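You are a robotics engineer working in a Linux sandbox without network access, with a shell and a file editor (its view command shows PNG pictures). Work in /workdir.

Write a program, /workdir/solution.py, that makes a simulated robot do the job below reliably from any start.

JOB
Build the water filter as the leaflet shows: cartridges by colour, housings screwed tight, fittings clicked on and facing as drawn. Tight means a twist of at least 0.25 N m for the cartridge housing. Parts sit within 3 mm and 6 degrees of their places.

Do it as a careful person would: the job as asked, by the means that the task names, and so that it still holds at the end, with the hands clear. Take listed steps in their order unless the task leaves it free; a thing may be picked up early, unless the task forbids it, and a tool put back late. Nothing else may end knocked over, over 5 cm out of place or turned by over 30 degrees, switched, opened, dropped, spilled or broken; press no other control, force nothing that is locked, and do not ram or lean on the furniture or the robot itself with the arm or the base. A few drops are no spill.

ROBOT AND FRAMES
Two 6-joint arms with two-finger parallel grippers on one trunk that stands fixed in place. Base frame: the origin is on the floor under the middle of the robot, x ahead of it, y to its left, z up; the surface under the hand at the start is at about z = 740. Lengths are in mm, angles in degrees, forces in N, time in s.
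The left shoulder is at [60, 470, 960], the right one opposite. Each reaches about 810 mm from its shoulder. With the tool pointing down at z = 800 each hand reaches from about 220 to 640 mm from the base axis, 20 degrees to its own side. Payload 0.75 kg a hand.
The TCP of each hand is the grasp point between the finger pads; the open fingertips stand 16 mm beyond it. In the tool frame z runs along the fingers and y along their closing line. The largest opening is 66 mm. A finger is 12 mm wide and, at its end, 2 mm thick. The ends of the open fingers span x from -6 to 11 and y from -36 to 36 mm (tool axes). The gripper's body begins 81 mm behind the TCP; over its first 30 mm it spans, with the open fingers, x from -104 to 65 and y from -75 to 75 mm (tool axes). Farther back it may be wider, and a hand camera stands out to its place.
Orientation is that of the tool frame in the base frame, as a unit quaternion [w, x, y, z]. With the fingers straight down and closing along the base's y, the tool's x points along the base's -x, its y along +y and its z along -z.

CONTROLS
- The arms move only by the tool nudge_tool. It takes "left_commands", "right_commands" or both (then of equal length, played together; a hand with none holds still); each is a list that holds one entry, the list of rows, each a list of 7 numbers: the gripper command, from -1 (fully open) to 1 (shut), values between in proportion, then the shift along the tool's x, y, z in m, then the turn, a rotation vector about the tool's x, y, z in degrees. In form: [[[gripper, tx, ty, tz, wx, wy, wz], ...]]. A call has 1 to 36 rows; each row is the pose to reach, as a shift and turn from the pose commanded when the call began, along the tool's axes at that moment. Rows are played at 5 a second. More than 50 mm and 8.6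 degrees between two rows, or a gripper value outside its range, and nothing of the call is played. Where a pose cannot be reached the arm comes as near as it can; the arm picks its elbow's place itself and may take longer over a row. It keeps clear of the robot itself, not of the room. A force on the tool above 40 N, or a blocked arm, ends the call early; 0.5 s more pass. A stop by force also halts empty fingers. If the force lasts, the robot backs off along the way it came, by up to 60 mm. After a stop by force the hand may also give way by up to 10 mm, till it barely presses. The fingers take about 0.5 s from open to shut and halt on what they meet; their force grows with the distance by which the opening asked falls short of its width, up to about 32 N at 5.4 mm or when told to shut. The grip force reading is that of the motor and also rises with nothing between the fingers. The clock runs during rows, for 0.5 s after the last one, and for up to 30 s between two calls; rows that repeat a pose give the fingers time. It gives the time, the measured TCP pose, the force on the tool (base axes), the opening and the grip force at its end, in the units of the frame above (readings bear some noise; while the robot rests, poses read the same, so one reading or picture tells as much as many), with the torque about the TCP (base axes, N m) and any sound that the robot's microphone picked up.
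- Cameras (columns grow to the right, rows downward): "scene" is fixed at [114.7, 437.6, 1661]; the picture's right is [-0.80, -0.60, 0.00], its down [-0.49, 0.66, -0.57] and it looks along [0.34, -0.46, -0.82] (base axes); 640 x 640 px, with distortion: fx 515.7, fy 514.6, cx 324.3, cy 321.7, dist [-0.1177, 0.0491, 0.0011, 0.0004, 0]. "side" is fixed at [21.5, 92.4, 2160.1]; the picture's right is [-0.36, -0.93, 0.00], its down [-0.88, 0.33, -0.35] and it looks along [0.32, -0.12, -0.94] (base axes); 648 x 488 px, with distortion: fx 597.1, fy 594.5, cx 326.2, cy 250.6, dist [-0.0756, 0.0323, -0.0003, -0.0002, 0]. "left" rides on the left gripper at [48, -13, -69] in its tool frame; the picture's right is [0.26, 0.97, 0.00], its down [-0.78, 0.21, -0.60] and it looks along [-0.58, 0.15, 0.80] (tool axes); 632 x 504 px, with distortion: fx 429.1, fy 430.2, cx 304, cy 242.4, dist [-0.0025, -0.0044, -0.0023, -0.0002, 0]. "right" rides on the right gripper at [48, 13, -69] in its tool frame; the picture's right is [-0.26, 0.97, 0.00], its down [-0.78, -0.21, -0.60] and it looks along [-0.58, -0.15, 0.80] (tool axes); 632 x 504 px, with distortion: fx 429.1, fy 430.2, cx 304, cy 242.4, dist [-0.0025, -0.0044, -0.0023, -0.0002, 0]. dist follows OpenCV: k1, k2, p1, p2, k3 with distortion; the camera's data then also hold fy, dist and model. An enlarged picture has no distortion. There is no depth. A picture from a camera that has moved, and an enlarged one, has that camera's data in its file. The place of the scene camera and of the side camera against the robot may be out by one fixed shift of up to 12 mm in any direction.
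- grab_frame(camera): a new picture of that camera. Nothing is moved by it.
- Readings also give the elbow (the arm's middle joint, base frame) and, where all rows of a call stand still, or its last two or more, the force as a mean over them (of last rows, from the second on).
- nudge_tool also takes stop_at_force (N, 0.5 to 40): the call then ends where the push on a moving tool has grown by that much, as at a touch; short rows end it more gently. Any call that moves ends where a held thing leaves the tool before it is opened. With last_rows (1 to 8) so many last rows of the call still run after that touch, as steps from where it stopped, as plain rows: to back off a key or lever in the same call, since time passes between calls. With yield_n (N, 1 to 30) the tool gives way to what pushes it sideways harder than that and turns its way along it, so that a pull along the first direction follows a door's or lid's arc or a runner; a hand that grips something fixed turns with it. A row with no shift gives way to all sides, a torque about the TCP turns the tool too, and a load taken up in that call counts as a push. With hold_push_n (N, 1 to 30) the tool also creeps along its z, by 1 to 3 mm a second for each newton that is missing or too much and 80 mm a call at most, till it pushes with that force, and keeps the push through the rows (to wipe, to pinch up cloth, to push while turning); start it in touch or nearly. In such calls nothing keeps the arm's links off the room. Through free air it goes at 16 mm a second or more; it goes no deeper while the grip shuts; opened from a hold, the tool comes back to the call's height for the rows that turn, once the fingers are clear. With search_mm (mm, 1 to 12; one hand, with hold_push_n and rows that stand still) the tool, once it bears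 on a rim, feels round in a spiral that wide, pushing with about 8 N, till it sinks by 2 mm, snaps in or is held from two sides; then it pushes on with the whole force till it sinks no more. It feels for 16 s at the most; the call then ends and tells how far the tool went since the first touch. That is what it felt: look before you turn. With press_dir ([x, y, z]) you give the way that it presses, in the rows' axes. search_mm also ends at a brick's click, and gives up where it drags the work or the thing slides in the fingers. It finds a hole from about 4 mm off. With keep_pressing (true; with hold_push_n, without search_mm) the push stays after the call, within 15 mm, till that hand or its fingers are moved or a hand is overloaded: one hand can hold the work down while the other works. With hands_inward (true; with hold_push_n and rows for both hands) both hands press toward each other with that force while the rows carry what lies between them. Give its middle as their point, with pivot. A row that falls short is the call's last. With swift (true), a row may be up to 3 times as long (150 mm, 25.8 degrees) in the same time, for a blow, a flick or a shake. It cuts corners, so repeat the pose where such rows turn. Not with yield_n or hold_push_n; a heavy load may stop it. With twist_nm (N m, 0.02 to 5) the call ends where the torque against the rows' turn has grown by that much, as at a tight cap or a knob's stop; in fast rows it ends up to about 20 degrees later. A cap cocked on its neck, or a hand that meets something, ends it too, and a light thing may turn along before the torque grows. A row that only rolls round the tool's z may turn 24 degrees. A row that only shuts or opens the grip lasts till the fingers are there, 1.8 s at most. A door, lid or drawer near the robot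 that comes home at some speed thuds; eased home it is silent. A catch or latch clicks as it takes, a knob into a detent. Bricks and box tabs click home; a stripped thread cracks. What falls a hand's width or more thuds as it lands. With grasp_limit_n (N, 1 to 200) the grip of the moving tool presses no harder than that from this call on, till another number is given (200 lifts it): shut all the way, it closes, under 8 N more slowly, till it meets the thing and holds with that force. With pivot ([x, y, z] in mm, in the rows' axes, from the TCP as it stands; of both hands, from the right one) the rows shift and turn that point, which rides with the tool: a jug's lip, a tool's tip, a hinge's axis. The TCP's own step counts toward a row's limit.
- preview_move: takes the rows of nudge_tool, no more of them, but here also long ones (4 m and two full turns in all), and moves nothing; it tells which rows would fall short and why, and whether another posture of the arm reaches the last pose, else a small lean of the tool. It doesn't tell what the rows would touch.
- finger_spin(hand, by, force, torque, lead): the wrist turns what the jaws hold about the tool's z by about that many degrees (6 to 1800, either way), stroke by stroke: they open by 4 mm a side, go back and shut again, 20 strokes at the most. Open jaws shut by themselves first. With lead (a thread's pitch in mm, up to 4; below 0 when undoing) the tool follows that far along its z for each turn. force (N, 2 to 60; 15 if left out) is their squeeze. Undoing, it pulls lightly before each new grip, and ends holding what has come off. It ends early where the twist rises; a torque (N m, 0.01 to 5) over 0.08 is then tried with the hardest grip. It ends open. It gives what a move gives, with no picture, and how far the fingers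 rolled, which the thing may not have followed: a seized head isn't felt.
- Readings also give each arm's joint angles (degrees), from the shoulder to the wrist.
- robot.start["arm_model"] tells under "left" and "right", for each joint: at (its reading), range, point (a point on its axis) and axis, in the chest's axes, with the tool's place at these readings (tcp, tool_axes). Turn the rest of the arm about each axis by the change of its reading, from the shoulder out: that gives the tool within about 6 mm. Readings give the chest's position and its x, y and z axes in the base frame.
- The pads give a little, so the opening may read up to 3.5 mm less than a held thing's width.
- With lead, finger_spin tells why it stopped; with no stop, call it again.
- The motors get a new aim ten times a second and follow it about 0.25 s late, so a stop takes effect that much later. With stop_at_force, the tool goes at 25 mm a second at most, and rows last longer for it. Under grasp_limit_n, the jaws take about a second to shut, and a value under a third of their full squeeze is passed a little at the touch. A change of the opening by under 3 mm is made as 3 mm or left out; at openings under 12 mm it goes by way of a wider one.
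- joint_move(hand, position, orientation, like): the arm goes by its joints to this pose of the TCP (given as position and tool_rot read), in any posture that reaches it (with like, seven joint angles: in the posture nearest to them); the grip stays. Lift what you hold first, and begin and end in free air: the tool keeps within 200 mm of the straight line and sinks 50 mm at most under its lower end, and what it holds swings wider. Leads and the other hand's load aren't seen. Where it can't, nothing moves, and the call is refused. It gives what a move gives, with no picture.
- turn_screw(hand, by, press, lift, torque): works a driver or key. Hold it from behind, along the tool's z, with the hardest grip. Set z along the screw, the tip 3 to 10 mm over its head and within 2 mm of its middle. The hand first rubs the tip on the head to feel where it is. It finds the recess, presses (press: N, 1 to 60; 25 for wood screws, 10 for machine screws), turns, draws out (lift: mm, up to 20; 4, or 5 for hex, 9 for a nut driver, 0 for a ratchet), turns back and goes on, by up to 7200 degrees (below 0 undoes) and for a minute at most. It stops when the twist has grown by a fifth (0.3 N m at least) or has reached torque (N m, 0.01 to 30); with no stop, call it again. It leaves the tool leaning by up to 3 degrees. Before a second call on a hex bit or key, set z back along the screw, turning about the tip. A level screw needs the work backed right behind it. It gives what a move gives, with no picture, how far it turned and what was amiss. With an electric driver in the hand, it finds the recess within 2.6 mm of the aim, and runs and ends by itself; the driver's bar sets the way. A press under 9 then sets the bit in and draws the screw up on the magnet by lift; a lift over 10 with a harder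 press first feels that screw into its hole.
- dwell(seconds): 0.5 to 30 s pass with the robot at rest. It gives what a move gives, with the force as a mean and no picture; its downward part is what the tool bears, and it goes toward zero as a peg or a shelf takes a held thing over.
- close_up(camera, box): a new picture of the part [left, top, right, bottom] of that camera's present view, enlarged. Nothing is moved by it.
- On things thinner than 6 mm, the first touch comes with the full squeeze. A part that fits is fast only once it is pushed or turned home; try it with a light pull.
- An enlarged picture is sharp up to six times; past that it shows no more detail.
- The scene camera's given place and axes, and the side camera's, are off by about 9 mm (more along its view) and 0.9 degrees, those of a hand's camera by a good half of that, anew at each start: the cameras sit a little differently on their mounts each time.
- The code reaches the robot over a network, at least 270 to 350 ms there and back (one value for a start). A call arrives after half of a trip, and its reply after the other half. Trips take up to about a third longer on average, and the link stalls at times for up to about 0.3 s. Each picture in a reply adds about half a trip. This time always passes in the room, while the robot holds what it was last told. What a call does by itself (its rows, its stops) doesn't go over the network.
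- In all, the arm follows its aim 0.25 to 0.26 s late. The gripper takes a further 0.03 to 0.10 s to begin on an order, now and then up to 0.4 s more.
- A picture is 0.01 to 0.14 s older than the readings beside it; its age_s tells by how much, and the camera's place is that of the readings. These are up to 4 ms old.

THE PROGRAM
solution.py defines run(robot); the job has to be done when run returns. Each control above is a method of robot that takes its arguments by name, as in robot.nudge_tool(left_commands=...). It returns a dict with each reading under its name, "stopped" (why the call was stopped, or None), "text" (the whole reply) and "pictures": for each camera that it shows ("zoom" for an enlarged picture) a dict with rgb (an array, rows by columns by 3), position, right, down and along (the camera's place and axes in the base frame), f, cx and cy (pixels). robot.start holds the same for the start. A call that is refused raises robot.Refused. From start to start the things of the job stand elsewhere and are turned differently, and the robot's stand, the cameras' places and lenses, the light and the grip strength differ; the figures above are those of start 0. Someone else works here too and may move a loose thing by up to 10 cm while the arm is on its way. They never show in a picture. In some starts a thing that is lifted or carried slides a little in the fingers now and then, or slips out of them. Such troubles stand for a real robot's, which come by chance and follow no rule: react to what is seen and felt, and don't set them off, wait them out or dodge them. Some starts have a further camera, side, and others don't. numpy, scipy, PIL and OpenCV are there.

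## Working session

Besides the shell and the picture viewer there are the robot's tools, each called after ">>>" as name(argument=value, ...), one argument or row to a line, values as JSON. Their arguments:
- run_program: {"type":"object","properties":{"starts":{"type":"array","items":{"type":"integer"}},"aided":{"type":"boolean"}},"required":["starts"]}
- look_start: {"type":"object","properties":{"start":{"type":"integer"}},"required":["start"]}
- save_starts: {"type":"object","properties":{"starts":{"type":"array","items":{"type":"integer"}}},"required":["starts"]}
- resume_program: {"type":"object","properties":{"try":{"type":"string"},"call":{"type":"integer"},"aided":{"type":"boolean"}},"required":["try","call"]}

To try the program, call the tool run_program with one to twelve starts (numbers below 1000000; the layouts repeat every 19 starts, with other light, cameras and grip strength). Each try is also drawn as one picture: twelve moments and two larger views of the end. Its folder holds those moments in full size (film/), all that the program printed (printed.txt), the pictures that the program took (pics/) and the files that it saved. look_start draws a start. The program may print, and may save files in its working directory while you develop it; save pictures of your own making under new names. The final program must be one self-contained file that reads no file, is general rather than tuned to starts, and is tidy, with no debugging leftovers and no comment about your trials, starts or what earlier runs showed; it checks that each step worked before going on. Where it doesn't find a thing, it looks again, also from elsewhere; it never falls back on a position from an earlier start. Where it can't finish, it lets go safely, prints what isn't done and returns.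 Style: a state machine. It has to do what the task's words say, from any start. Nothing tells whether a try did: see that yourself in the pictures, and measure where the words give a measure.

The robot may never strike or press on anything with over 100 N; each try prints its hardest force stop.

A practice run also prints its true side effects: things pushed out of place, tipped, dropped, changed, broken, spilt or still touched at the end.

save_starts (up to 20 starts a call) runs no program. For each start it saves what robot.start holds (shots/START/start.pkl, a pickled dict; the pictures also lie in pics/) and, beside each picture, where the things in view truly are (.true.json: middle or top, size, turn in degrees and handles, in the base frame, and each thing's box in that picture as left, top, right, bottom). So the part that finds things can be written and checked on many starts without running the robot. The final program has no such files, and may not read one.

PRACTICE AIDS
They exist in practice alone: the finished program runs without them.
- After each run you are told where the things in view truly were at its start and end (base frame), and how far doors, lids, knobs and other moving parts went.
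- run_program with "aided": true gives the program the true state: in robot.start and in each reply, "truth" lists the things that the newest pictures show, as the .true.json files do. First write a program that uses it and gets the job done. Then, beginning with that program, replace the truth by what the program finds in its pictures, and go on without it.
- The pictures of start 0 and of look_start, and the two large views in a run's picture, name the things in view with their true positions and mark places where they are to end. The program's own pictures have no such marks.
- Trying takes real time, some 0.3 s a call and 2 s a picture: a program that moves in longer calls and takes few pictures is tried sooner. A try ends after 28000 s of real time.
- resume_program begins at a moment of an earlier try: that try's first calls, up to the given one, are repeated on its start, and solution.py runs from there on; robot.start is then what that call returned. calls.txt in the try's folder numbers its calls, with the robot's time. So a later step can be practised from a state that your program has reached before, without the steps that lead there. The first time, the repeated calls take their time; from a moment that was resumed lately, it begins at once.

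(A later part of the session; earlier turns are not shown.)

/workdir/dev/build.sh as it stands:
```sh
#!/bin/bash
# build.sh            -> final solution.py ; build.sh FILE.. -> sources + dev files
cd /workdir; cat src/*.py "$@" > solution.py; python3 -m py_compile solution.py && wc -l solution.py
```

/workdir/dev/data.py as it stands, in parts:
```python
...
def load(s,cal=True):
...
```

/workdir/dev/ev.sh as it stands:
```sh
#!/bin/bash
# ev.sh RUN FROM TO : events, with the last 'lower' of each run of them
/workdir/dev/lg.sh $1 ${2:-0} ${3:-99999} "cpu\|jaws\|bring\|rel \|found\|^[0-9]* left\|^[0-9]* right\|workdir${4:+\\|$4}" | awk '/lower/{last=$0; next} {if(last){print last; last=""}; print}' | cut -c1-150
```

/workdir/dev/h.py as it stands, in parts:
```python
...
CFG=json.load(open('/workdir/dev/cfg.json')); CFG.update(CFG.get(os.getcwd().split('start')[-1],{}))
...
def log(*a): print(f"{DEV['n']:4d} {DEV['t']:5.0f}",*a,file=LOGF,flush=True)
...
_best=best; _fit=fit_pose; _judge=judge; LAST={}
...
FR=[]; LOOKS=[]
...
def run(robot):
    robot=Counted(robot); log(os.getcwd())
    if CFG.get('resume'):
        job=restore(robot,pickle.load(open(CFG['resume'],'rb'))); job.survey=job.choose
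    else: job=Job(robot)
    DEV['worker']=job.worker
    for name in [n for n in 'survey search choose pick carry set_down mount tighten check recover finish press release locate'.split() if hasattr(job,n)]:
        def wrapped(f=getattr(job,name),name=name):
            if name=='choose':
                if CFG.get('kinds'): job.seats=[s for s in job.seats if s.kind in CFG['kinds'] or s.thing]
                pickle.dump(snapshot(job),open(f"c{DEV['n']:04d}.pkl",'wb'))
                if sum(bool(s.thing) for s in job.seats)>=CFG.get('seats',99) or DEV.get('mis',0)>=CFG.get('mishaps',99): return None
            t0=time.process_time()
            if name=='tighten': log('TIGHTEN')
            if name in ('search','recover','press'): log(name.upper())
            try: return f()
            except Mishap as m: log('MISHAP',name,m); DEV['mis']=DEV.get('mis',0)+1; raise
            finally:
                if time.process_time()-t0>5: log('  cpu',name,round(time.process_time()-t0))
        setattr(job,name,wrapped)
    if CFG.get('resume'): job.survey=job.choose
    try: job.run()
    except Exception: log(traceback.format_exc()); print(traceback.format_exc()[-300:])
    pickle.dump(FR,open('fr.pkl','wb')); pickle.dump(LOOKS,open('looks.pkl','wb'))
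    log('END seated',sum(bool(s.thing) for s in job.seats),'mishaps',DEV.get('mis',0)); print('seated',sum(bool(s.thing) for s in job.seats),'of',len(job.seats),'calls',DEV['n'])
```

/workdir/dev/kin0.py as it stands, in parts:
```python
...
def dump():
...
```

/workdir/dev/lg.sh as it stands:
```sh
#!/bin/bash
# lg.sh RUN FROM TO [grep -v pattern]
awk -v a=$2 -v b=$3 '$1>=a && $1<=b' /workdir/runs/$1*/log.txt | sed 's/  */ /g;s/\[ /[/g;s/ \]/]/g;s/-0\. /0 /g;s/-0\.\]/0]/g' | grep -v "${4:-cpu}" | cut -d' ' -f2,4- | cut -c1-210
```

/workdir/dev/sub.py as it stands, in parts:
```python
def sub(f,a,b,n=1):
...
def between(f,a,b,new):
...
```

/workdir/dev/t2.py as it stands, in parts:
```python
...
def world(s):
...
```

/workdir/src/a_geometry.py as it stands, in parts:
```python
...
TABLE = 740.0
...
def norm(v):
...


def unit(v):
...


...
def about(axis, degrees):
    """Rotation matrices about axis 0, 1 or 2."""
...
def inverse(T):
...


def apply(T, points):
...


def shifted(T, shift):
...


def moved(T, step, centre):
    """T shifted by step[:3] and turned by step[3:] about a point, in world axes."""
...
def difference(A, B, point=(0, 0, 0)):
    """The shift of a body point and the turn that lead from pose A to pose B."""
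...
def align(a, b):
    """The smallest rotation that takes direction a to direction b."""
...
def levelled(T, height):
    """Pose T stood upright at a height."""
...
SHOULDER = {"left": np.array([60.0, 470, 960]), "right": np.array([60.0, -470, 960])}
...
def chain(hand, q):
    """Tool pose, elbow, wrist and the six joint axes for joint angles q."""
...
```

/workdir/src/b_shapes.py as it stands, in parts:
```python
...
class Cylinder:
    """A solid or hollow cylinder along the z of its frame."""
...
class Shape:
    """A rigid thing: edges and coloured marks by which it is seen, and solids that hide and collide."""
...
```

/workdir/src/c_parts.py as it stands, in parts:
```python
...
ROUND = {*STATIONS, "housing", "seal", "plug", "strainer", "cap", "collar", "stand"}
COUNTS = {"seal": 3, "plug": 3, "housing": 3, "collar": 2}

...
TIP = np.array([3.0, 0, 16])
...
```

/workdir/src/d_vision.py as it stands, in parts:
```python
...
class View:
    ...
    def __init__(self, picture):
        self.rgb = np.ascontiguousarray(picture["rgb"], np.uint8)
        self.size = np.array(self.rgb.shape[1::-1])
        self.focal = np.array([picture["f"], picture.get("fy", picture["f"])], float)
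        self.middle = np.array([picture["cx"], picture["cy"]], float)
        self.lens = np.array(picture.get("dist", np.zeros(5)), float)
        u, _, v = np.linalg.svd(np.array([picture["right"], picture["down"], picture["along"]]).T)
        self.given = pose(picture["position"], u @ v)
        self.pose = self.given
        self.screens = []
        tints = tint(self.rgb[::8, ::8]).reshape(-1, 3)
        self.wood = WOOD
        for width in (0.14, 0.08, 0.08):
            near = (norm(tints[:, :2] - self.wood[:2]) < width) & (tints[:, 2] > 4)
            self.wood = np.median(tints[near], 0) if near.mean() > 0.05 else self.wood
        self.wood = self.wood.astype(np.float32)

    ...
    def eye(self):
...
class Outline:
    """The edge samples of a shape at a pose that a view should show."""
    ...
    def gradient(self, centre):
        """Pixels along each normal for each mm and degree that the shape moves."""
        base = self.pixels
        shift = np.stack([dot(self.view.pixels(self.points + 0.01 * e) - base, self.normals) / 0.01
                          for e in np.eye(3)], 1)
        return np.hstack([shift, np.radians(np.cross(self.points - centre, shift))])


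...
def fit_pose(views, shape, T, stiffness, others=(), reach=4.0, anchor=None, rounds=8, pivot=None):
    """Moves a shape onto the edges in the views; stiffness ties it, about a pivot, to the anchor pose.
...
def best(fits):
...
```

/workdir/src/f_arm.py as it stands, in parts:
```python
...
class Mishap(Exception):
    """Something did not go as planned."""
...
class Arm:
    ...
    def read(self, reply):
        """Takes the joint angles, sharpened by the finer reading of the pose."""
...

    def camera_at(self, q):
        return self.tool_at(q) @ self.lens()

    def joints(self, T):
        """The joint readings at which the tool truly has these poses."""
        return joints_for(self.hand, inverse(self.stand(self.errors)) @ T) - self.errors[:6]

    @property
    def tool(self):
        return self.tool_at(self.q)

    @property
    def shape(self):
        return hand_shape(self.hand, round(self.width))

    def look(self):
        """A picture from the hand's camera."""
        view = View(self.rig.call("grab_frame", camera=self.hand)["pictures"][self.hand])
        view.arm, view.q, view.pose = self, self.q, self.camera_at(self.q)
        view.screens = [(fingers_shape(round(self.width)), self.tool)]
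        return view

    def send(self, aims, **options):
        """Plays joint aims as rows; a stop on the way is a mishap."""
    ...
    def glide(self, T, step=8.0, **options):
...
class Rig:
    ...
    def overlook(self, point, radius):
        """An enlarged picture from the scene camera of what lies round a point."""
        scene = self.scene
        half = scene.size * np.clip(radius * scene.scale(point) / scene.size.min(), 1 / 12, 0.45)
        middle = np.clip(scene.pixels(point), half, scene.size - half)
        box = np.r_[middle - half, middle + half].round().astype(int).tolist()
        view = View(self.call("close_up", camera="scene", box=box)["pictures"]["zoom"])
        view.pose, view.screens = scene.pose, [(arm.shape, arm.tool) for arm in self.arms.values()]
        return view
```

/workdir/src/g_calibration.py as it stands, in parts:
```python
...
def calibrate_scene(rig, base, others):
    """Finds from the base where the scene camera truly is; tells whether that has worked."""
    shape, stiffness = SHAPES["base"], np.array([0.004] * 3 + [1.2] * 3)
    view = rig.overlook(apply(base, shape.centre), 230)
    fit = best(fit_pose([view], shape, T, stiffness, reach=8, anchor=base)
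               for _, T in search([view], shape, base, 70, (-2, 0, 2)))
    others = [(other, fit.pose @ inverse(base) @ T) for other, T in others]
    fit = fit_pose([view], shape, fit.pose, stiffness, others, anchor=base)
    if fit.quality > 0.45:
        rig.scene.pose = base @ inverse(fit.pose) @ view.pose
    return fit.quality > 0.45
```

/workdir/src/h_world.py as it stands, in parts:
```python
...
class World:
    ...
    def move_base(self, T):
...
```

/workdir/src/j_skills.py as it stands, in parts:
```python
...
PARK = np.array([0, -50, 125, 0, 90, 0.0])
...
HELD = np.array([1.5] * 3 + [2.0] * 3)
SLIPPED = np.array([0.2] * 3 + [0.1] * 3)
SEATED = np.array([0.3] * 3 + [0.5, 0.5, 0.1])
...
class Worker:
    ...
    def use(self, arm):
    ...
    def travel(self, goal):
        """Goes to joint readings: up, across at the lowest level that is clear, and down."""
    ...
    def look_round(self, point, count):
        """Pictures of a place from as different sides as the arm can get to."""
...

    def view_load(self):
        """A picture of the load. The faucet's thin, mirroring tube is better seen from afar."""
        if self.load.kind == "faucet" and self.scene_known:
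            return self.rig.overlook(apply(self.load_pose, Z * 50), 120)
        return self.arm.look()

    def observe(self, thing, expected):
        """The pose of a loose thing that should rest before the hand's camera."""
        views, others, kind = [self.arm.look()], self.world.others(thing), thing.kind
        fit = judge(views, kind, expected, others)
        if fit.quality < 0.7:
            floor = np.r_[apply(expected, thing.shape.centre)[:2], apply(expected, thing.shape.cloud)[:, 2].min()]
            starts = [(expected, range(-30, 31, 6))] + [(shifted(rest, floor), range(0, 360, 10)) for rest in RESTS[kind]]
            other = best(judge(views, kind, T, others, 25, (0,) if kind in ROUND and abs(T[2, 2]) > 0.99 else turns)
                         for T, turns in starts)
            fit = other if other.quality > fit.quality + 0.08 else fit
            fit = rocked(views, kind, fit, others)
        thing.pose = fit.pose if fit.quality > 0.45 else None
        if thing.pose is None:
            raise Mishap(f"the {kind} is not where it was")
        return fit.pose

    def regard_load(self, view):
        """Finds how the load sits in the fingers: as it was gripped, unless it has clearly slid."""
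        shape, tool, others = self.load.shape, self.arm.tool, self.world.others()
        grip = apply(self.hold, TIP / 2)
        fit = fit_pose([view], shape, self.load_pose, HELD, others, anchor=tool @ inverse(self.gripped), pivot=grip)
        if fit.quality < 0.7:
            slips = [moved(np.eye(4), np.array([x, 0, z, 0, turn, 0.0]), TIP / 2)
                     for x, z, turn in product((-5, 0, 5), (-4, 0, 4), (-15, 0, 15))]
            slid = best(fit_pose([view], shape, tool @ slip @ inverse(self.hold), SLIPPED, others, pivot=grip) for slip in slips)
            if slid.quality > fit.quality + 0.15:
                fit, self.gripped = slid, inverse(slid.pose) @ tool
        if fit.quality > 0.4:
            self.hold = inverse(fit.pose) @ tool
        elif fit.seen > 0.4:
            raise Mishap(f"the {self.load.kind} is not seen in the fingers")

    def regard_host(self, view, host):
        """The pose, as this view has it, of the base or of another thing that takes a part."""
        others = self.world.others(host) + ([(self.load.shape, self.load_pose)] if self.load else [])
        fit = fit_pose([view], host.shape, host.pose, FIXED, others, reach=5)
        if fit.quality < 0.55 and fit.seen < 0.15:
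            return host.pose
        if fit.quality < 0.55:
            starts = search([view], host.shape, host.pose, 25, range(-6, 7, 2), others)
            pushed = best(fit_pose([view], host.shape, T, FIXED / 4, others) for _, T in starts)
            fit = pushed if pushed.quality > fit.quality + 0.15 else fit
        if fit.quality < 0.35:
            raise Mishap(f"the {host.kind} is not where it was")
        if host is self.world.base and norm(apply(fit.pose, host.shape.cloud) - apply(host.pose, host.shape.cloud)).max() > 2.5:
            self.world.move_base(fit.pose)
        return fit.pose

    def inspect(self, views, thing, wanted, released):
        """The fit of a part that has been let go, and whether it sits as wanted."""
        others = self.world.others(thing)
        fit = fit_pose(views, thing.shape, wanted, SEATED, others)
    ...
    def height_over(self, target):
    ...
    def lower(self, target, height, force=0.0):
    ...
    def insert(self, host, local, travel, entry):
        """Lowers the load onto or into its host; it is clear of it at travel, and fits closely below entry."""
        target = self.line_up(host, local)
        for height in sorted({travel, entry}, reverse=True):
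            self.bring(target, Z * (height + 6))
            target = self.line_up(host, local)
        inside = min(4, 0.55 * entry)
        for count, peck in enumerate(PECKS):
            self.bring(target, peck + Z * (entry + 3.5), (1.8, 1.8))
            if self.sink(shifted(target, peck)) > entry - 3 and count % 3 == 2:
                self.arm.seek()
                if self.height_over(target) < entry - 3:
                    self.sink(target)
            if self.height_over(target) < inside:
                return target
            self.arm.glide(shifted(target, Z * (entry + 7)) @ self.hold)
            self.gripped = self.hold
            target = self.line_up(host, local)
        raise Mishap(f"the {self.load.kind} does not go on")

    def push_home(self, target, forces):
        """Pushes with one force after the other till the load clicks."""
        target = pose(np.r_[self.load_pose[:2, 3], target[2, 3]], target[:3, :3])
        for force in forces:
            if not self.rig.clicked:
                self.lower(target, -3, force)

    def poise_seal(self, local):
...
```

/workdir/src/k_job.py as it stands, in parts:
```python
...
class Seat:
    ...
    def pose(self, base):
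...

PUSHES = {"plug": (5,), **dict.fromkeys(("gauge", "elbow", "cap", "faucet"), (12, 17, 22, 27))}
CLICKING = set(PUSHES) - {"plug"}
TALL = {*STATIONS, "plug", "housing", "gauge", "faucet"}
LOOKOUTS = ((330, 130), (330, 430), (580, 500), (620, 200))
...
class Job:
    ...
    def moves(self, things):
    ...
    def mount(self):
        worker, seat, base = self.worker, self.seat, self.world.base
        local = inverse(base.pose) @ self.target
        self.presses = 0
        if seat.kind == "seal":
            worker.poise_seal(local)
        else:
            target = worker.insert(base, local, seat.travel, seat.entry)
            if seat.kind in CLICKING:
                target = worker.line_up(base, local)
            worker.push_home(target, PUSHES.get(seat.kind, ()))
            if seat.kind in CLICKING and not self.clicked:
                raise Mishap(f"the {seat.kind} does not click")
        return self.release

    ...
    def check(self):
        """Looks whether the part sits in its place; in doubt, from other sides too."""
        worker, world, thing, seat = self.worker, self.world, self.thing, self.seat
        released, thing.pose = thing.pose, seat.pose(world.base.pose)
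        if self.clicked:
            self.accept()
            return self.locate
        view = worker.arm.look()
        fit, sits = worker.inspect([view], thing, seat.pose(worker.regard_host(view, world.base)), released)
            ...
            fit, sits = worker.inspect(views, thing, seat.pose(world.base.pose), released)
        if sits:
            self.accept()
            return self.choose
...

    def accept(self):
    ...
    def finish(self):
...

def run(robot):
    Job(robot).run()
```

```bash
cd /workdir && cat dev/sub.py && cat > /tmp/e.py <<'E'
import sys; sys.path.insert(0,'/workdir/dev')
from sub import *
sub('d_vision.py','''        self.screens = []
''','''        self.screens, self.far = [], False
''')
sub('d_vision.py','''        """Pixels along each normal for each mm and degree that the shape moves."""
''','''        """Pixels along each normal for each mm and degree that the shape moves; from afar, distance doesn't show."""
''')
sub('d_vision.py','''        return np.hstack([shift, np.radians(np.cross(self.points - centre, shift))])
''','''        ray = unit(centre - self.view.eye) * self.view.far
        return np.hstack([shift - np.outer(shift @ ray, ray), np.radians(np.cross(self.points - centre, shift))])
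''')
sub('f_arm.py','''        view.pose, view.screens = scene.pose, [(arm.shape, arm.tool) for arm in self.arms.values()]
        return view
''','''        view.pose, view.far = scene.pose, radius < 200
        view.screens = [screen for arm in self.arms.values() for screen in arm.screens]
        return view
''')
sub('f_arm.py','''    def look(self):
''','''    @property
    def screens(self):
        """The hand and the links, as things that may hide others."""
        joints = [SHOULDER[self.hand], *chain(self.hand, self.q)[1:3]]
        links = [Cylinder(pose(a, align(Z, unit(b - a))), 40, -20, norm(b - a) + 20) for a, b in zip(joints, joints[1:])]
        return [(self.shape, self.tool), (Shape(solids=links).finish(), np.eye(4))]

    def look(self):
''')
between('j_skills.py','''    def view_load(self):''','''    def observe(self''','''    def view_load(self):
        """A picture of the load. The faucet's thin, mirroring tube is better seen from afar, unless the arm hides it."""
        if self.load.kind == "faucet" and self.scene_known:
            view = self.rig.overlook(apply(self.load_pose, Z * 50), 120)
            outline = Outline(view, self.load.shape, self.load_pose, self.world.others())
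            if len(outline) > 0.3 * outline.whole:
                return view
        return self.arm.look()

''')
between('j_skills.py','''    def regard_load(self''','''    def regard_host(self''','''    def regard_load(self, view):
        """Finds how the load sits in the fingers: as it was gripped, unless it has clearly slid."""
        shape, tool, others = self.load.shape, self.arm.tool, self.world.others()
        grip, anchor = apply(self.gripped, TIP / 2), tool @ inverse(self.gripped)
        fit = fit_pose([view], shape, self.load_pose, SWAYING if view.far else HELD, others, anchor=anchor, pivot=grip)
        if view.far:
            starts = [moved(anchor, np.r_[view.pose[:3, :2] @ shift, turn], apply(anchor, grip))
                      for shift in ((0, 0), (3, 0), (-3, 0), (0, 3), (0, -3)) for turn in (0 * Z, *np.eye(3) * 6, *np.eye(3) * -6)]
            fit = max([fit, *(fit_pose([view], shape, T, SWAYING, others, anchor=anchor, pivot=grip) for T in starts)],
                      key=lambda fit: fit.quality - 0.012 * norm(difference(anchor, fit.pose, grip)))
        elif fit.quality < (0.4 if self.load.kind == "faucet" else 0.7):
            slips = [moved(np.eye(4), np.array([x, 0, z, 0, turn, 0.0]), TIP / 2)
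                     for x, z, turn in product((-5, 0, 5), (-4, 0, 4), (-15, 0, 15))]
            slid = best(fit_pose([view], shape, tool @ slip @ inverse(self.hold), SLIPPED, others, pivot=grip) for slip in slips)
            if slid.quality > fit.quality + 0.15 and (self.load.kind != "faucet" or slid.quality > 0.7):
                fit, self.gripped = slid, inverse(slid.pose) @ tool
        if fit.quality > 0.4:
            self.hold = inverse(fit.pose) @ tool
        elif fit.seen > 0.4:
            raise Mishap(f"the {self.load.kind} is not seen in the fingers")

''')
sub('j_skills.py','''SLIPPED = ''','''SWAYING = np.array([1.0] * 3 + [0.25] * 3)
SLIPPED = ''')
sub('j_skills.py','''        if fit.quality < 0.35:
            raise Mishap(f"the {host.kind} is not where it was")
        if host is self.world.base and norm(apply(fit.pose, host.shape.cloud) - apply(host.pose, host.shape.cloud)).max() > 2.5:
            self.world.move_base(fit.pose)
''','''        if fit.quality < 0.35:
            host.pose = None if host.kind == "stand" else host.pose
            raise Mishap(f"the {host.kind} is not where it was")
        shift = norm(apply(fit.pose, host.shape.cloud) - apply(host.pose, host.shape.cloud)).max()
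        if host is self.world.base and shift > 2.5:
            self.world.move_base(fit.pose)
        elif host.kind == "stand" and shift > 4:
            host.pose = levelled(fit.pose, TABLE)
''')
sub('j_skills.py','''        inside = min(4, 0.55 * entry)
''','''        inside = entry / 2 if self.load.kind in CLICKING else min(4, 0.55 * entry)
''')
sub('j_skills.py','''            self.arm.glide(shifted(target, Z * (entry + 7)) @ self.hold)
            self.gripped = self.hold
''','''            if self.load.kind == "faucet":
                felt = shifted(self.load_pose, Z * np.clip(entry + 0.5 - self.height_over(target), -3, 3))
                self.hold = inverse(felt) @ self.arm.tool
            self.arm.glide(shifted(target, Z * (entry + 7)) @ self.hold)
            self.gripped = self.hold
''')
sub('j_skills.py','''        """Pushes with one force after the other till the load clicks."""
''','''        """Pushes with one force after the other till the load clicks; the fingers may slide down on it."""
''')
sub('j_skills.py','''                self.lower(target, -3, force)
''','''                self.lower(target, min(self.height_over(target) - 1, -3), force)
''')
sub('k_job.py','''PUSHES = {"plug": (5,), **dict.fromkeys(("gauge", "elbow", "cap", "faucet"), (12, 17, 22, 27))}
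CLICKING = set(PUSHES) - {"plug"}
''','''PUSHES = {"plug": (5,), "faucet": (12, 17, 21) + (24,) * 7, **dict.fromkeys(("gauge", "elbow", "cap"), (12, 17, 22, 27))}
''')
sub('c_parts.py','''COUNTS = ''','''CLICKING = {"gauge", "elbow", "cap", "faucet"}
COUNTS = ''')
E
python3 /tmp/e.py && grep -n "class Cylinder" -A22 src/b_shapes.py && grep -n "def finish" -A25 src/b_shapes.py && grep -n "def chain" -A22 src/a_geometry.py
```

```text
def sub(f,a,b,n=1):
    f=f if f.startswith('/') else '/workdir/'+f
    s=open(f).read(); assert a in s,(f,a); assert n!=1 or s.count(a)==1,(f,a,s.count(a)); open(f,'w').write(s.replace(a,b))
def between(f,a,b,new):
    s=open(f).read(); assert s.count(a)==1,(a,s.count(a)); i=s.index(a); j=s.index(b,i+1) if b else len(s); open(f,'w').write(s[:i]+new+s[j:])Traceback (most recent call last):
  File "/tmp/e.py", line 3, in <module>
    sub('d_vision.py','''        self.screens = []
    ~~~^^^^^^^^^^^^^^^^^^^^^^^^^^^^^^^^^^^^^^^^^^^
    ''','''        self.screens, self.far = [], False
    ^^^^^^^^^^^^^^^^^^^^^^^^^^^^^^^^^^^^^^^^^^^^^^^^^
    ''')
    ^^^^
  File "/workdir/dev/sub.py", line 3, in sub
    s=open(f).read(); assert a in s,(f,a); assert n!=1 or s.count(a)==1,(f,a,s.count(a)); open(f,'w').write(s.replace(a,b))
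      ~~~~^^^
FileNotFoundError: [Errno 2] No such file or directory: '/workdir/d_vision.py'
```

```bash
cd /workdir && cat > dev/sub.py <<'E'
import os
def path(f): return f if f.startswith('/') else '/workdir/'+f if '/' in f else '/workdir/src/'+f
def sub(f,a,b,n=1):
    f=path(f); s=open(f).read(); assert a in s,(f,a); assert n!=1 or s.count(a)==1,(f,a,s.count(a)); open(f,'w').write(s.replace(a,b))
def between(f,a,b,new):
    f=path(f); s=open(f).read(); assert s.count(a)==1,(a,s.count(a)); i=s.index(a); j=s.index(b,i+1) if b else len(s); open(f,'w').write(s[:i]+new+s[j:])
E
python3 /tmp/e.py && grep -n "class Cylinder" -A32 src/b_shapes.py && grep -n "def finish" -A25 src/b_shapes.py && grep -n "def chain" -A22 src/a_geometry.py; grep -n "def align" -A8 src/a_geometry.py
```

```text
46:class Cylinder:
47-    """A solid or hollow cylinder along the z of its frame."""
48-
49-    def __init__(self, frame, radius, low, high, bore=0.0):
50-        self.into = inverse(frame @ pose(Z * (low + high) / 2))
51-        self.radius, self.half, self.bore = radius, (high - low) / 2, bore
52-        self.points = self.surface(9.0)
53-
54-    def distance(self, points):
55-        p = apply(self.into, points)
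56-        out = np.hypot(p[..., 0], p[..., 1])
57-        a, b = np.maximum(out - self.radius, self.bore - out if self.bore else -99), abs(p[..., 2]) - self.half
58-        return np.hypot(np.maximum(a, 0), np.maximum(b, 0)) + np.minimum(np.maximum(a, b), 0)
59-
60-    def crossing(self, points, eye, grow):
61-        """At which share of the way from each point to the eye the solid ends; 0 if it is not in the way."""
62-        p = apply(self.into, points)
63-        d = apply(self.into, eye) - p + 1e-7
64-        a, b = dot(d[:, :2], d[:, :2]), dot(p[:, :2], d[:, :2])
65-        square = b * b - a * (dot(p[:, :2], p[:, :2]) - (self.radius + grow) ** 2)
66-        root = np.sqrt(np.maximum(square, 0))
67-        ends = (np.array([[-1], [1]]) * (self.half + grow) - p[:, 2]) / d[:, 2]
68-        enter = np.maximum(np.maximum((-b - root) / a, ends.min(0)), 0)
69-        leave = np.minimum(np.minimum((-b + root) / a, ends.max(0)), 1)
70-        hit = (square > 0) & (enter < leave)
71-        if self.bore:
72-            widest = np.maximum(*(norm(p[:, :2] + d[:, :2] * t[:, None]) for t in (enter, leave)))
73-            hit &= widest > self.bore - grow
74-        return leave * hit
75-
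76-    def surface(self, spacing, depth=0.0):
77-        count = max(6, int(2 * np.pi * self.radius / spacing))
78-        ring = about(2, np.arange(count) * 360 / count)[..., 0] * (self.radius - depth)
200:    def finish(self):
201-        self.rims = np.concatenate(self._rims or [np.zeros((0, 6, 3))]).transpose(1, 0, 2)
202-        self.limbs = np.concatenate(self._limbs or [np.zeros((0, 5, 3))]).transpose(1, 0, 2)
203-        self.marks = np.concatenate(self._marks or [np.zeros((0, 4))])
204-        self.cloud = np.vstack([solid.points for solid in self.solids])
205-        self.centre = (self.cloud.min(0) + self.cloud.max(0)) / 2
206-        self.size = norm(self.cloud - self.centre).max()
207-        return self
208-
209-    def distance(self, points):
210-        return np.min([solid.distance(points) for solid in self.solids], 0)
211-
212-    def crossing(self, points, eye, grow):
213-        return np.max([solid.crossing(points, eye, grow) for solid in self.solids], 0)
214-
215-    def hides(self, points, eye, grow):
216-        return self.crossing(points, eye, grow) > 0
217-
218-    def edges(self, eye):
219-        """All edge samples: place, tangent, outward, colour, and whether the eye sees them."""
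220-        points, along, first, second, outward, flags = self.rims
221-        front = [dot(eye - points, face) > 0 for face in (first, second)]
222-        shown = ((front[0] != front[1]) & (flags[:, 2] > 0)) | (front[0] & front[1] & (flags[:, 1] > 0))
223-        middle, axis, facing, data, colour = self.limbs
224-        radius, slope, side = data.T[..., None]
225-        level = dot(eye - middle, axis)[:, None]
134:def chain(hand, q):
135-    """Tool pose, elbow, wrist and the six joint axes for joint angles q."""
136-    q = np.asarray(q, float) * MIRROR[hand]
137-    waist = about(2, q[..., 0])
138-    elbow = SHOULDER[hand] + (waist @ about(1, q[..., 1] + ELBOW_SET))[..., 2] * UPPER_ARM
139-    forearm = waist @ about(1, q[..., 1] + q[..., 2] - 90)
140-    wrist = elbow + forearm[..., 0] * FOREARM
141-    rolled = forearm @ about(0, q[..., 3])
142-    R = rolled @ about(1, q[..., 4]) @ about(0, q[..., 5]) @ FLANGE
143-    axes = np.stack([waist[..., 2], waist[..., 1], waist[..., 1],
144-                     forearm[..., 0], rolled[..., 1], R[..., 2]], -2)
145-    return pose(wrist + R[..., 2] * HAND_LENGTH, R), elbow, wrist, axes * MIRROR[hand][:, None]
146-
147-
148-def forward(hand, q):
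149-    return chain(hand, q)[0]
150-
151-
152-def jacobian(hand, q):
153-    """Tool shift and turn for each degree of each joint."""
154-    T, elbow, wrist, axes = chain(hand, q)
155-    points = np.array([SHOULDER[hand]] * 2 + [elbow] + [wrist] * 3)
156-    return np.hstack([np.radians(np.cross(axes, T[:3, 3] - points)), axes]).T
107:def align(a, b):
108-    """The smallest rotation that takes direction a to direction b."""
109-    axis = np.cross(a, b)
110-    if norm(axis) < 1e-9:
111-        axis = np.cross(a, [0.3, 0.5, 0.8])
112-    return rot(unit(axis) * angle(a, b))
113-
114-
115-def levelled(T, height):
```

```bash
cd /workdir && cat > /tmp/e.py <<'E'
import sys; sys.path.insert(0,'/workdir/dev')
from sub import *
sub('f_arm.py','scene.pose, radius < 200','scene.pose, True')
sub('g_calibration.py','''    view = rig.overlook(apply(base, shape.centre), 230)
''','''    view = rig.overlook(apply(base, shape.centre), 230)
    view.far = False
''')
sub('k_job.py','''            if seat.kind in CLICKING and not self.clicked:
                raise Mishap(f"the {seat.kind} does not click")
''','')
sub('k_job.py','''        if sits:
            self.accept()''','''        if sits and thing.kind not in CLICKING:
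            self.accept()''')
sub('dev/h.py','''    pickle.dump(FR,''','''    try:
        if CFG.get('audit',1): audit(job)
    except Exception: log(traceback.format_exc())
    pickle.dump(FR,''')
sub('dev/h.py','''def run(robot):''','''def audit(job):
    w,W=job.worker,job.world; ims=[]
    for kinds in (('faucet','cap'),('gauge','elbow')):
        ths=[t for t in W.things if t.kind in kinds and t.seat]
        if not ths: continue
        c=ths[0].centre; w.use(min(w.arms,key=lambda a:norm(SHOULDER[a.hand]-c))); views=w.look_round(c,4)
        B=_judge(views,'base',W.base.pose,W.others(W.base)).pose
        for t in ths:
            T=t.seat.pose(B); f=_best(_fit(views,t.shape,T@pose(R=about(2,a)),np.full(6,.05),W.others(t)) for a in range(-12,13,4)); log(f'AUDIT {t.kind} q{f.quality:.2f} s{f.seen:.2f}',difference(T,f.pose))
        for v in views:
            im=v.rgb.copy()
            for t in ths:
                for u in Outline(v,t.shape,t.seat.pose(B),W.others(t)).pixels: cv2.circle(im,(int(u[0]*16),int(u[1]*16)),11,(255,0,255),-1,cv2.LINE_AA,4)
            ims.append(im[:340,130:500])
    if ims: cv2.imwrite('audit.jpg',np.vstack([np.hstack(ims[k:k+4]) for k in range(0,len(ims)-3,4)])[...,::-1]); w.travel(PARK)
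def run(robot):''')
E
python3 /tmp/e.py; echo '{"mishaps":5}' > dev/cfg.json; dev/build.sh dev/h.py; free -m | head -2
```

```text
2489 solution.py
               total        used        free      shared  buff/cache   available
Mem:            3984         335        3683          13         179        3648
```

>>> run_program(
  starts=[33,34,37,46],
)

```text
start 33: the program ran to its end; ended at 2267 s after 996 calls; force stops 0; side effects: none; picture: runs/042_start33/film.png
truly, at the start (base frame, mm): water filter base middle [490.0, 50.0, 770.0], turned -90.0 degrees; housing seal middle [562.0, 443.0, 766.0], turned -80.0 degrees; sediment cartridge middle [359.0, 231.0, 782.0], turned 21.0 degrees; cartridge plug middle [368.0, 396.0, 750.0], turned 105.0 degrees; housing seal middle [573.0, 376.0, 766.0], turned -80.0 degrees; carbon cartridge middle [321.0, 73.0, 782.0], turned 115.0 degrees; cartridge plug middle [696.0, 451.0, 750.0], turned 18.0 degrees; housing seal middle [585.0, 309.0, 766.0], turned -80.0 degrees; resin cartridge middle [407.0, 292.0, 782.0], turned -163.0 degrees; cartridge plug middle [646.0, 187.0, 750.0], turned 130.0 degrees; inlet strainer middle [307.0, 388.0, 751.0], turned 83.0 degrees; chrome collar middle [314.0, -197.0, 744.0], turned 113.0 degrees; chrome collar middle [595.0, -384.0, 744.0], turned 170.0 degrees; cartridge housing middle [613.0, -151.0, 768.0], turned -23.0 degrees; cartridge housing middle [612.0, -251.0, 768.0], turned -170.0 degrees; cartridge housing middle [420.0, -195.0, 796.0], turned -88.0 degrees
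truly, at the end (base frame, mm): water filter base middle [489.0, 50.0, 770.0], turned -90.0 degrees; housing seal middle [490.0, 133.0, 772.0], turned 38.0 degrees; sediment cartridge middle [489.0, 133.0, 827.0], turned 10.0 degrees; cartridge plug middle [488.0, -35.0, 870.0], turned -76.0 degrees; housing seal middle [488.0, -34.0, 772.0], turned -81.0 degrees; carbon cartridge middle [488.0, 49.0, 827.0], turned 53.0 degrees; cartridge plug middle [489.0, 49.0, 870.0], turned 7.0 degrees; housing seal middle [488.0, 49.0, 772.0], turned 153.0 degrees; resin cartridge middle [488.0, -35.0, 827.0], turned 116.0 degrees; cartridge plug middle [489.0, 133.0, 870.0], turned -179.0 degrees; inlet strainer middle [519.0, 202.0, 783.0], turned 37.0 degrees; chrome collar middle [518.0, -103.0, 774.0], turned -128.0 degrees; chrome collar middle [458.0, -102.0, 774.0], turned -29.0 degrees; cartridge housing middle [489.0, 134.0, 831.0], turned 55.0 degrees; cartridge housing middle [489.0, 50.0, 831.0], turned 172.0 degrees; cartridge housing middle [488.0, -34.0, 831.0], turned -68.0 degrees
Setback: the plug is not where it was.
Setback: the elbow does not sit right.
The water filter is built.
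seated 19 of 19 calls 996

start 34: the program ran to its end; ended at 2358 s after 1015 calls; force stops 0; side effects: none; picture: runs/042_start34/film.png
truly, at the start (base frame, mm): water filter base middle [560.0, -156.0, 770.0], turned -92.0 degrees; housing seal middle [553.0, 269.0, 766.0], turned -74.0 degrees; sediment cartridge middle [315.0, 54.0, 782.0], turned -129.0 degrees; cartridge plug middle [421.0, -83.0, 750.0], turned -29.0 degrees; housing seal middle [572.0, 203.0, 766.0], turned -74.0 degrees; carbon cartridge middle [355.0, -71.0, 782.0], turned -73.0 degrees; cartridge plug middle [456.0, 46.0, 750.0], turned 101.0 degrees; housing seal middle [590.0, 138.0, 766.0], turned -74.0 degrees; resin cartridge middle [392.0, 105.0, 782.0], turned 63.0 degrees; cartridge plug middle [704.0, 129.0, 750.0], turned -174.0 degrees; inlet strainer middle [444.0, -31.0, 751.0], turned 11.0 degrees; chrome collar middle [685.0, -251.0, 744.0], turned 81.0 degrees; chrome collar middle [318.0, -356.0, 744.0], turned -52.0 degrees; cartridge housing middle [595.0, -394.0, 796.0], turned -89.0 degrees; cartridge housing middle [672.0, -521.0, 768.0], turned 57.0 degrees; cartridge housing middle [511.0, -394.0, 796.0], turned -95.0 degrees
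truly, at the end (base frame, mm): water filter base middle [553.0, -158.0, 770.0], turned -91.0 degrees; housing seal middle [555.0, -74.0, 772.0], turned -69.0 degrees; sediment cartridge middle [555.0, -74.0, 827.0], turned -123.0 degrees; cartridge plug middle [555.0, -74.0, 870.0], turned -71.0 degrees; housing seal middle [553.0, -158.0, 772.0], turned 29.0 degrees; carbon cartridge middle [554.0, -158.0, 827.0], turned 115.0 degrees; cartridge plug middle [554.0, -158.0, 870.0], turned 70.0 degrees; housing seal middle [552.0, -242.0, 772.0], turned -95.0 degrees; resin cartridge middle [552.0, -242.0, 827.0], turned 33.0 degrees; cartridge plug middle [552.0, -242.0, 870.0], turned 35.0 degrees; inlet strainer middle [586.0, -6.0, 783.0], turned 40.0 degrees; chrome collar middle [522.0, -309.0, 774.0], turned 100.0 degrees; chrome collar middle [581.0, -310.0, 774.0], turned -73.0 degrees; cartridge housing middle [553.0, -158.0, 831.0], turned -27.0 degrees; cartridge housing middle [552.0, -242.0, 831.0], turned -69.0 degrees; cartridge housing middle [554.0, -74.0, 831.0], turned -156.0 degrees
The water filter is built.
seated 19 of 19 calls 1015

start 37: the program ran to its end; ended at 1127 s after 459 calls; force stops 0; side effects: none; picture: runs/042_start37/film.png
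truly, at the start (base frame, mm): water filter base middle [481.0, 4.0, 770.0], turned -84.0 degrees; housing seal middle [529.0, 389.0, 766.0], turned -90.0 degrees; sediment cartridge middle [293.0, 110.0, 782.0], turned 53.0 degrees; cartridge plug middle [373.0, 48.0, 750.0], turned -120.0 degrees; housing seal middle [529.0, 321.0, 766.0], turned -90.0 degrees; carbon cartridge middle [361.0, 224.0, 782.0], turned -124.0 degrees; cartridge plug middle [299.0, 207.0, 750.0], turned -179.0 degrees; housing seal middle [529.0, 253.0, 766.0], turned -90.0 degrees; resin cartridge middle [379.0, 294.0, 782.0], turned 167.0 degrees; cartridge plug middle [612.0, 282.0, 750.0], turned -63.0 degrees; inlet strainer middle [599.0, 357.0, 748.0], turned -54.0 degrees; chrome collar middle [356.0, -451.0, 744.0], turned 141.0 degrees; chrome collar middle [428.0, -232.0, 744.0], turned 70.0 degrees; cartridge housing middle [624.0, -247.0, 768.0], turned 97.0 degrees; cartridge housing middle [621.0, -435.0, 768.0], turned -159.0 degrees; cartridge housing middle [538.0, -260.0, 796.0], turned -113.0 degrees
truly, at the end (base frame, mm): water filter base middle [481.0, 4.0, 770.0], turned -84.0 degrees; housing seal middle [490.0, -80.0, 772.0], turned -75.0 degrees; sediment cartridge middle [293.0, 110.0, 782.0], turned 53.0 degrees; cartridge plug middle [373.0, 48.0, 750.0], turned -120.0 degrees; housing seal middle [481.0, 4.0, 772.0], turned -73.0 degrees; carbon cartridge middle [361.0, 224.0, 782.0], turned -124.0 degrees; cartridge plug middle [299.0, 207.0, 750.0], turned -179.0 degrees; housing seal middle [472.0, 87.0, 779.0], turned -28.0 degrees; resin cartridge middle [379.0, 294.0, 782.0], turned 167.0 degrees; cartridge plug middle [612.0, 282.0, 750.0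], turned -63.0 degrees; inlet strainer middle [599.0, 357.0, 748.0], turned -54.0 degrees; chrome collar middle [356.0, -451.0, 744.0], turned 141.0 degrees; chrome collar middle [428.0, -232.0, 744.0], turned 70.0 degrees; cartridge housing middle [624.0, -247.0, 768.0], turned 97.0 degrees; cartridge housing middle [621.0, -435.0, 768.0], turned -159.0 degrees; cartridge housing middle [538.0, -260.0, 796.0], turned -113.0 degrees
Setback: the seal does not sit right.
Setback: there is no way to move the seal.
Setback: there is no way to move the seal.
Setback: there is no way to move the seal.
Setback: there is no way to move the seal.
Not done: step 2: seal, step 3: carbon, step 3: resin, step 3: sediment, step 4: plug, step 4: plug, step 4: plug, step 5: housing, step 5: housing, step 5: housing, step 6: strainer, step 7: elbow, step 7: gauge, step 8: collar, step 8: collar, step 9: faucet, step 9: cap.
seated 2 of 19 calls 459

start 46: the program ran to its end; ended at 938 s after 391 calls; force stops 0; side effects: none; picture: runs/042_start46/film.png
truly, at the start (base frame, mm): water filter base middle [490.0, 0.0, 770.0], turned -90.0 degrees; housing seal middle [530.0, 400.0, 766.0], turned -87.0 degrees; sediment cartridge middle [283.0, 218.0, 782.0], turned -47.0 degrees; cartridge plug middle [505.0, 475.0, 750.0], turned 99.0 degrees; housing seal middle [533.0, 332.0, 766.0], turned -87.0 degrees; carbon cartridge middle [365.0, 133.0, 782.0], turned 51.0 degrees; cartridge plug middle [359.0, 456.0, 750.0], turned 101.0 degrees; housing seal middle [536.0, 264.0, 766.0], turned -87.0 degrees; resin cartridge middle [392.0, 316.0, 782.0], turned -93.0 degrees; cartridge plug middle [732.0, 392.0, 750.0], turned -20.0 degrees; inlet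 strainer middle [308.0, 48.0, 751.0], turned 114.0 degrees; chrome collar middle [359.0, 62.0, 744.0], turned 94.0 degrees; chrome collar middle [356.0, -434.0, 744.0], turned -122.0 degrees; cartridge housing middle [564.0, -252.0, 768.0], turned -19.0 degrees; cartridge housing middle [583.0, -398.0, 768.0], turned 106.0 degrees; cartridge housing middle [390.0, -226.0, 796.0], turned -90.0 degrees
truly, at the end (base frame, mm): water filter base middle [490.0, 0.0, 770.0], turned -90.0 degrees; housing seal middle [490.0, 84.0, 772.0], turned 99.0 degrees; sediment cartridge middle [283.0, 218.0, 782.0], turned -47.0 degrees; cartridge plug middle [505.0, 475.0, 750.0], turned 99.0 degrees; housing seal middle [490.0, 0.0, 780.0], turned -45.0 degrees; carbon cartridge middle [365.0, 133.0, 782.0], turned 51.0 degrees; cartridge plug middle [359.0, 456.0, 750.0], turned 101.0 degrees; housing seal middle [490.0, -84.0, 778.0], turned -20.0 degrees; resin cartridge middle [392.0, 316.0, 782.0], turned -93.0 degrees; cartridge plug middle [732.0, 392.0, 750.0], turned -20.0 degrees; inlet strainer middle [308.0, 48.0, 751.0], turned 114.0 degrees; chrome collar middle [359.0, 62.0, 744.0], turned 94.0 degrees; chrome collar middle [356.0, -434.0, 744.0], turned -122.0 degrees; cartridge housing middle [564.0, -252.0, 768.0], turned -19.0 degrees; cartridge housing middle [583.0, -398.0, 768.0], turned 106.0 degrees; cartridge housing middle [390.0, -226.0, 796.0], turned -90.0 degrees
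Setback: the seal does not sit right.
Setback: the seal does not sit right.
Setback: there is no way to move the seal.
Setback: the seal is not found.
Setback: there is no way to move the seal.
Not done: step 2: seal, step 3: carbon, step 3: sediment, step 3: resin, step 4: plug, step 4: plug, step 4: plug, step 5: housing, step 5: housing, step 5: housing, step 6: strainer, step 7: elbow, step 7: gauge, step 8: collar, step 8: collar, step 9: faucet, step 9: cap.
seated 2 of 19 calls 391
```

```bash
cd /workdir; grep -h AUDIT runs/042_start3[34]/log.txt | cut -c1-110; dev/ev.sh 042_start37 0 200 "host" | cut -c1-125; echo; dev/ev.sh 042_start46 0 230 "host" | cut -c1-125
```

```text
 985  2227 AUDIT cap q0.71 s0.89 [ 0.9  0.6 -0.3  0.5  0.3  8. ]
 985  2227 AUDIT faucet q0.68 s0.76 [ 1.3  0.6 -0.1 -0.  -0.2  0. ]
 995  2257 AUDIT gauge q0.57 s0.99 [ 0.3 -0.4 -0.8 -0.2 -0.4 -1.7]
 995  2257 AUDIT elbow q0.87 s0.53 [ 1.6  0.  -0.3  0.2 -2.8  1.2]
1005  2326 AUDIT cap q0.86 s0.98 [ 0.2 -0.9 -0.9 -1.4  0.6  8. ]
1005  2326 AUDIT faucet q0.67 s0.81 [ 0.2 -0.2 -0.8 -0.   0.1 -4.2]
1014  2350 AUDIT gauge q0.67 s0.95 [ 0.4 -0.5 -1.1 -0.7 -0.2  0.2]
1014  2350 AUDIT elbow q0.93 s0.78 [ 0.7 -0.1 -0.4 -0.1 -0.9  7.1]
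72 scene True q0.91 s1.00 [-11.7 19. 19.4 -1.1 -0.3 0.3]
72 left [0.3 0.4 0.3 -3.1 1.4 0.9 8.1 1.8 -7.3 -0.3 0.1 -0.1 -0.3 -1.1 0 0.3 -0.5 0]
72 right [-0.4 -0.2 -0.3 2.5 -0.1 0.7 -2. -0.7 5.4 -0.1 -0.3 0. 0.3 1.1 0.6 0.3 0.6 0]
72 TRANSFER seal left from [525. 328. 766.] tilt 0 lean 15 w 6 -> SEAT [479. 10. 789.] tilt 0 lean 15 cost 1.1
75 observe seal q0.88 s0.78 n1 [-1.1 0.3 0.2 0 0. 0.]
82 load seal q1.00 s0.59 [-0.3 -0.1 0.2 0 -0.3 0] w 6.1
84 load seal q1.00 s0.59 [0. 0.1 -0.2 -0.1 0.1 0.] w 6.1
89 load seal q1.00 s0.59 [0. 0 -0.1 0 0.1 0] w 6.1
93 poised [0.4 -0.2 2.3 -0.1 0 -0.2] 10 [2.2 -2.2 1.9]
96 check seal True q1.00 s0.33 [0.3 -0.1 0.1 0. 0 0]
96 TRANSFER seal left from [523. 396. 767.] tilt 0 lean 35 w 6 -> SEAT [488. -73. 789.] tilt 0 lean 35 cost 2.8
99 observe seal q0.87 s0.87 n1 [-0.1 0.4 0.2 0. 0 0]
105 load seal q1.00 s0.59 [-0.4 -0.3 -0.1 -0.1 -0.1 -0.1] w 6.1
107 load seal q1.00 s0.59 [0 0.1 0. 0. 0 0.] w 6.1
109 load seal q1.00 s0.59 [0. 0 0. 0. 0 0] w 6.1
114 poised [-0.6 0.2 0.8 -0.1 0. -0.3] 8 [-2.1 2.5 3.6]
117 check seal True q1.00 s0.32 [0.5 -0.5 0.1 0 0 0]
117 TRANSFER seal left from [525. 260. 766.] tilt 0 lean 0 w 6 -> SEAT [469. 93. 789.] tilt 0 lean 0 cost 0.8
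120 observe seal q0.88 s0.84 n1 [-1.2 0.4 0.5 0 0. 0.]
127 load seal q0.99 s0.51 [0.2 1.7 0.4 -0.1 0.5 -0.4] w 5.4
130 load seal q1.00 s0.51 [0.1 0 -0.1 0. 0. 0.] w 5.4
133 load seal q1.00 s0.51 [0 0 0 0. -0.1 0] w 5.4
141 poised [0.8 -1.4 2.4 -0.3 0 -0.1] 12 [2.2 -1.8 3.]
144 check seal False q1.00 s0.55 [-0.1 -0.6 7.9 15.1 9.5 -2.]
144 PRESS
151 check seal False q1.00 s0.50 [0.2 -0.1 8.2 5.5 12.8 0.7]
151 PRESS
158 check seal False q1.00 s0.39 [-0.1 -0.1 7. 2.4 12.7 -0.3]
158 PRESS
167 check seal False q1.00 s0.45 [-0.2 -0.1 6.3 2.8 11.3 -0.4]
167 MISHAP check the seal does not sit right
167 RECOVER
175 locate q0.86 s1.39 [0.1 0.8 0.8 0.1 0. 0] 
175 MISHAP choose there is no way to move the seal
175 RECOVER
181 locate q0.87 s1.47 [-0.3 -0.7 -1. -0.1 0.2 0.] 
181 SEARCH
190 locate q0.85 s2.96 [0.2 -0.4 0.1 -0.1 0. 0] 
190 find [('seal', None)]
190 SEARCH

71 scene True q0.83 s1.00 [-0.7 -11.6 17.5 -0.3 0.7 -0.7]
71 left [-0.6 0.6 0 3.2 -0.5 -0.6 0.3 5.7 -6.6 0.3 0.1 0 0 2.2 1.9 -0.2 -0.3 0.]
71 right [-0.6 0. 0. 1.2 1. -1.9 1.1 10.9 -3.8 -0.1 -0.1 -0.2 0. -2.2 1.3 0.2 0.3 0]
71 TRANSFER seal left from [533. 329. 766.] tilt 0 lean 20 w 6 -> SEAT [488. -3. 789.] tilt 0 lean 20 cost 1.2
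74 observe seal q0.87 s0.75 n1 [-0.2 0.3 0.6 0. 0.1 0.1]
79 load seal q0.99 s0.54 [0.6 -0.5 0.5 -0.1 0.2 0.2] w 6.1
82 load seal q0.99 s0.55 [0. 0 -0.2 0. 0.1 0.] w 6.1
85 load seal q0.99 s0.55 [0. 0 0 0. 0 0.] w 6.1
87 poised [0.5 -0.8 2.5 -0.2 0.4 0.1] 6 [2.3 -1.1 2.6]
90 check seal True q0.77 s0.38 [0.2 -0.7 0.7 -0.2 0.1 0.]
90 TRANSFER seal left from [530. 397. 766.] tilt 0 lean 5 w 6 -> SEAT [489. 81. 789.] tilt 0 lean 5 cost 0.8
93 observe seal q0.84 s0.64 n1 [0.3 0.1 0.9 0. 0.1 0]
98 load seal q1.00 s0.50 [1. 2.7 0.6 0. 0.8 -0.8] w 5.8
100 load seal q0.98 s0.49 [0 0.1 -0.2 -0.2 0.2 0.] w 5.8
103 load seal q0.98 s0.49 [0. 0. -0.1 0 0.1 0.] w 5.8
104 poised [0.4 0.1 0.9 0.1 0.1 0] 5 [2.5 -1.4 7.5]
107 check seal True q1.00 s0.24 [0.1 -0.1 -0.2 -0.1 0.1 0]
107 TRANSFER seal left from [536. 261. 766.] tilt 0 lean 40 w 6 -> SEAT [488. -87. 789.] tilt 0 lean 40 cost 3.1
110 observe seal q0.86 s0.83 n1 [-0.2 0.5 0 0. 0. -0.1]
115 load seal q0.78 s0.58 [-2.3 0. 2. -0.2 1.2 -0.2] w 6.5
118 load seal q0.75 s0.58 [0 0.1 0. 0 0.1 0] w 6.5
120 load seal q0.72 s0.58 [0 0. 0. 0 0. 0] w 6.5
125 poised [0.1 0.3 2.7 0 0.1 0.] 8 [-5.3 6.8 3.2]
128 check seal False q0.90 s0.59 [1.8 1. 9.4 -17.2 14.1 -1.8]
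128 PRESS
137 check seal False q1.00 s0.77 [2. 2.4 11.1 -19.2 14.9 -1.8]
137 PRESS
144 check seal False q0.95 s0.79 [1.9 2.1 10.9 -18.8 15.2 -1.9]
144 PRESS
151 check seal False q0.98 s0.82 [1.4 2.3 10.7 -19.4 12.5 0.7]
151 MISHAP check the seal does not sit right
151 RECOVER
159 locate q0.85 s1.36 [-0.1 -0.2 0.2 -0.1 0.1 0.1] 
159 TRANSFER seal right from [490. -84. 783.] tilt 23 lean 10 w 6 -> SEAT [488. -87. 789.] tilt 0 lean 30 cost 3.6
163 observe seal q0.83 s0.65 n1 [-0.2 -0.2 -0.3 0. -0.3 0.3]
171 load seal q1.00 s0.70 [0. 0.3 1.1 1.2 -0.1 -0.1] w 5.8
173 load seal q1.00 s0.71 [0. 0.1 -0.2 -0.2 -0.1 0] w 5.8
176 load seal q1.00 s0.72 [0 0 0. -0.2 0 0] w 5.4
177 poised [-0.7 0.2 -2.4 -0.1 0.5 0] 5 [1.4 1.7 2.5]
180 check seal False q1.00 s0.45 [0. 0.1 8. -12.4 -8.8 2.]
180 PRESS
187 check seal False q1.00 s0.48 [0.4 -0.1 6.7 -13.7 3.9 -0.5]
187 PRESS
194 check seal False q1.00 s0.44 [0.3 -0.1 5.9 -12.6 3.9 0.8]
194 PRESS
201 check seal False q0.98 s0.45 [0.3 -0.2 5.5 -12. 3.4 -0.5]
201 MISHAP check the seal does not sit right
201 RECOVER
208 locate q0.86 s1.26 [-0.1 0.2 -0.2 0 0 0.1] 
208 MISHAP choose there is no way to move the seal
208 RECOVER
214 locate q0.86 s1.40 [-0.5 0.1 0.1 0.1 0.1 0] 
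214 SEARCH
222 locate q0.79 s2.72 [-0.3 -0.1 0.3 0 0.2 0] 
222 find [('seal', None), ('gauge', None)]
222 SEARCH
```

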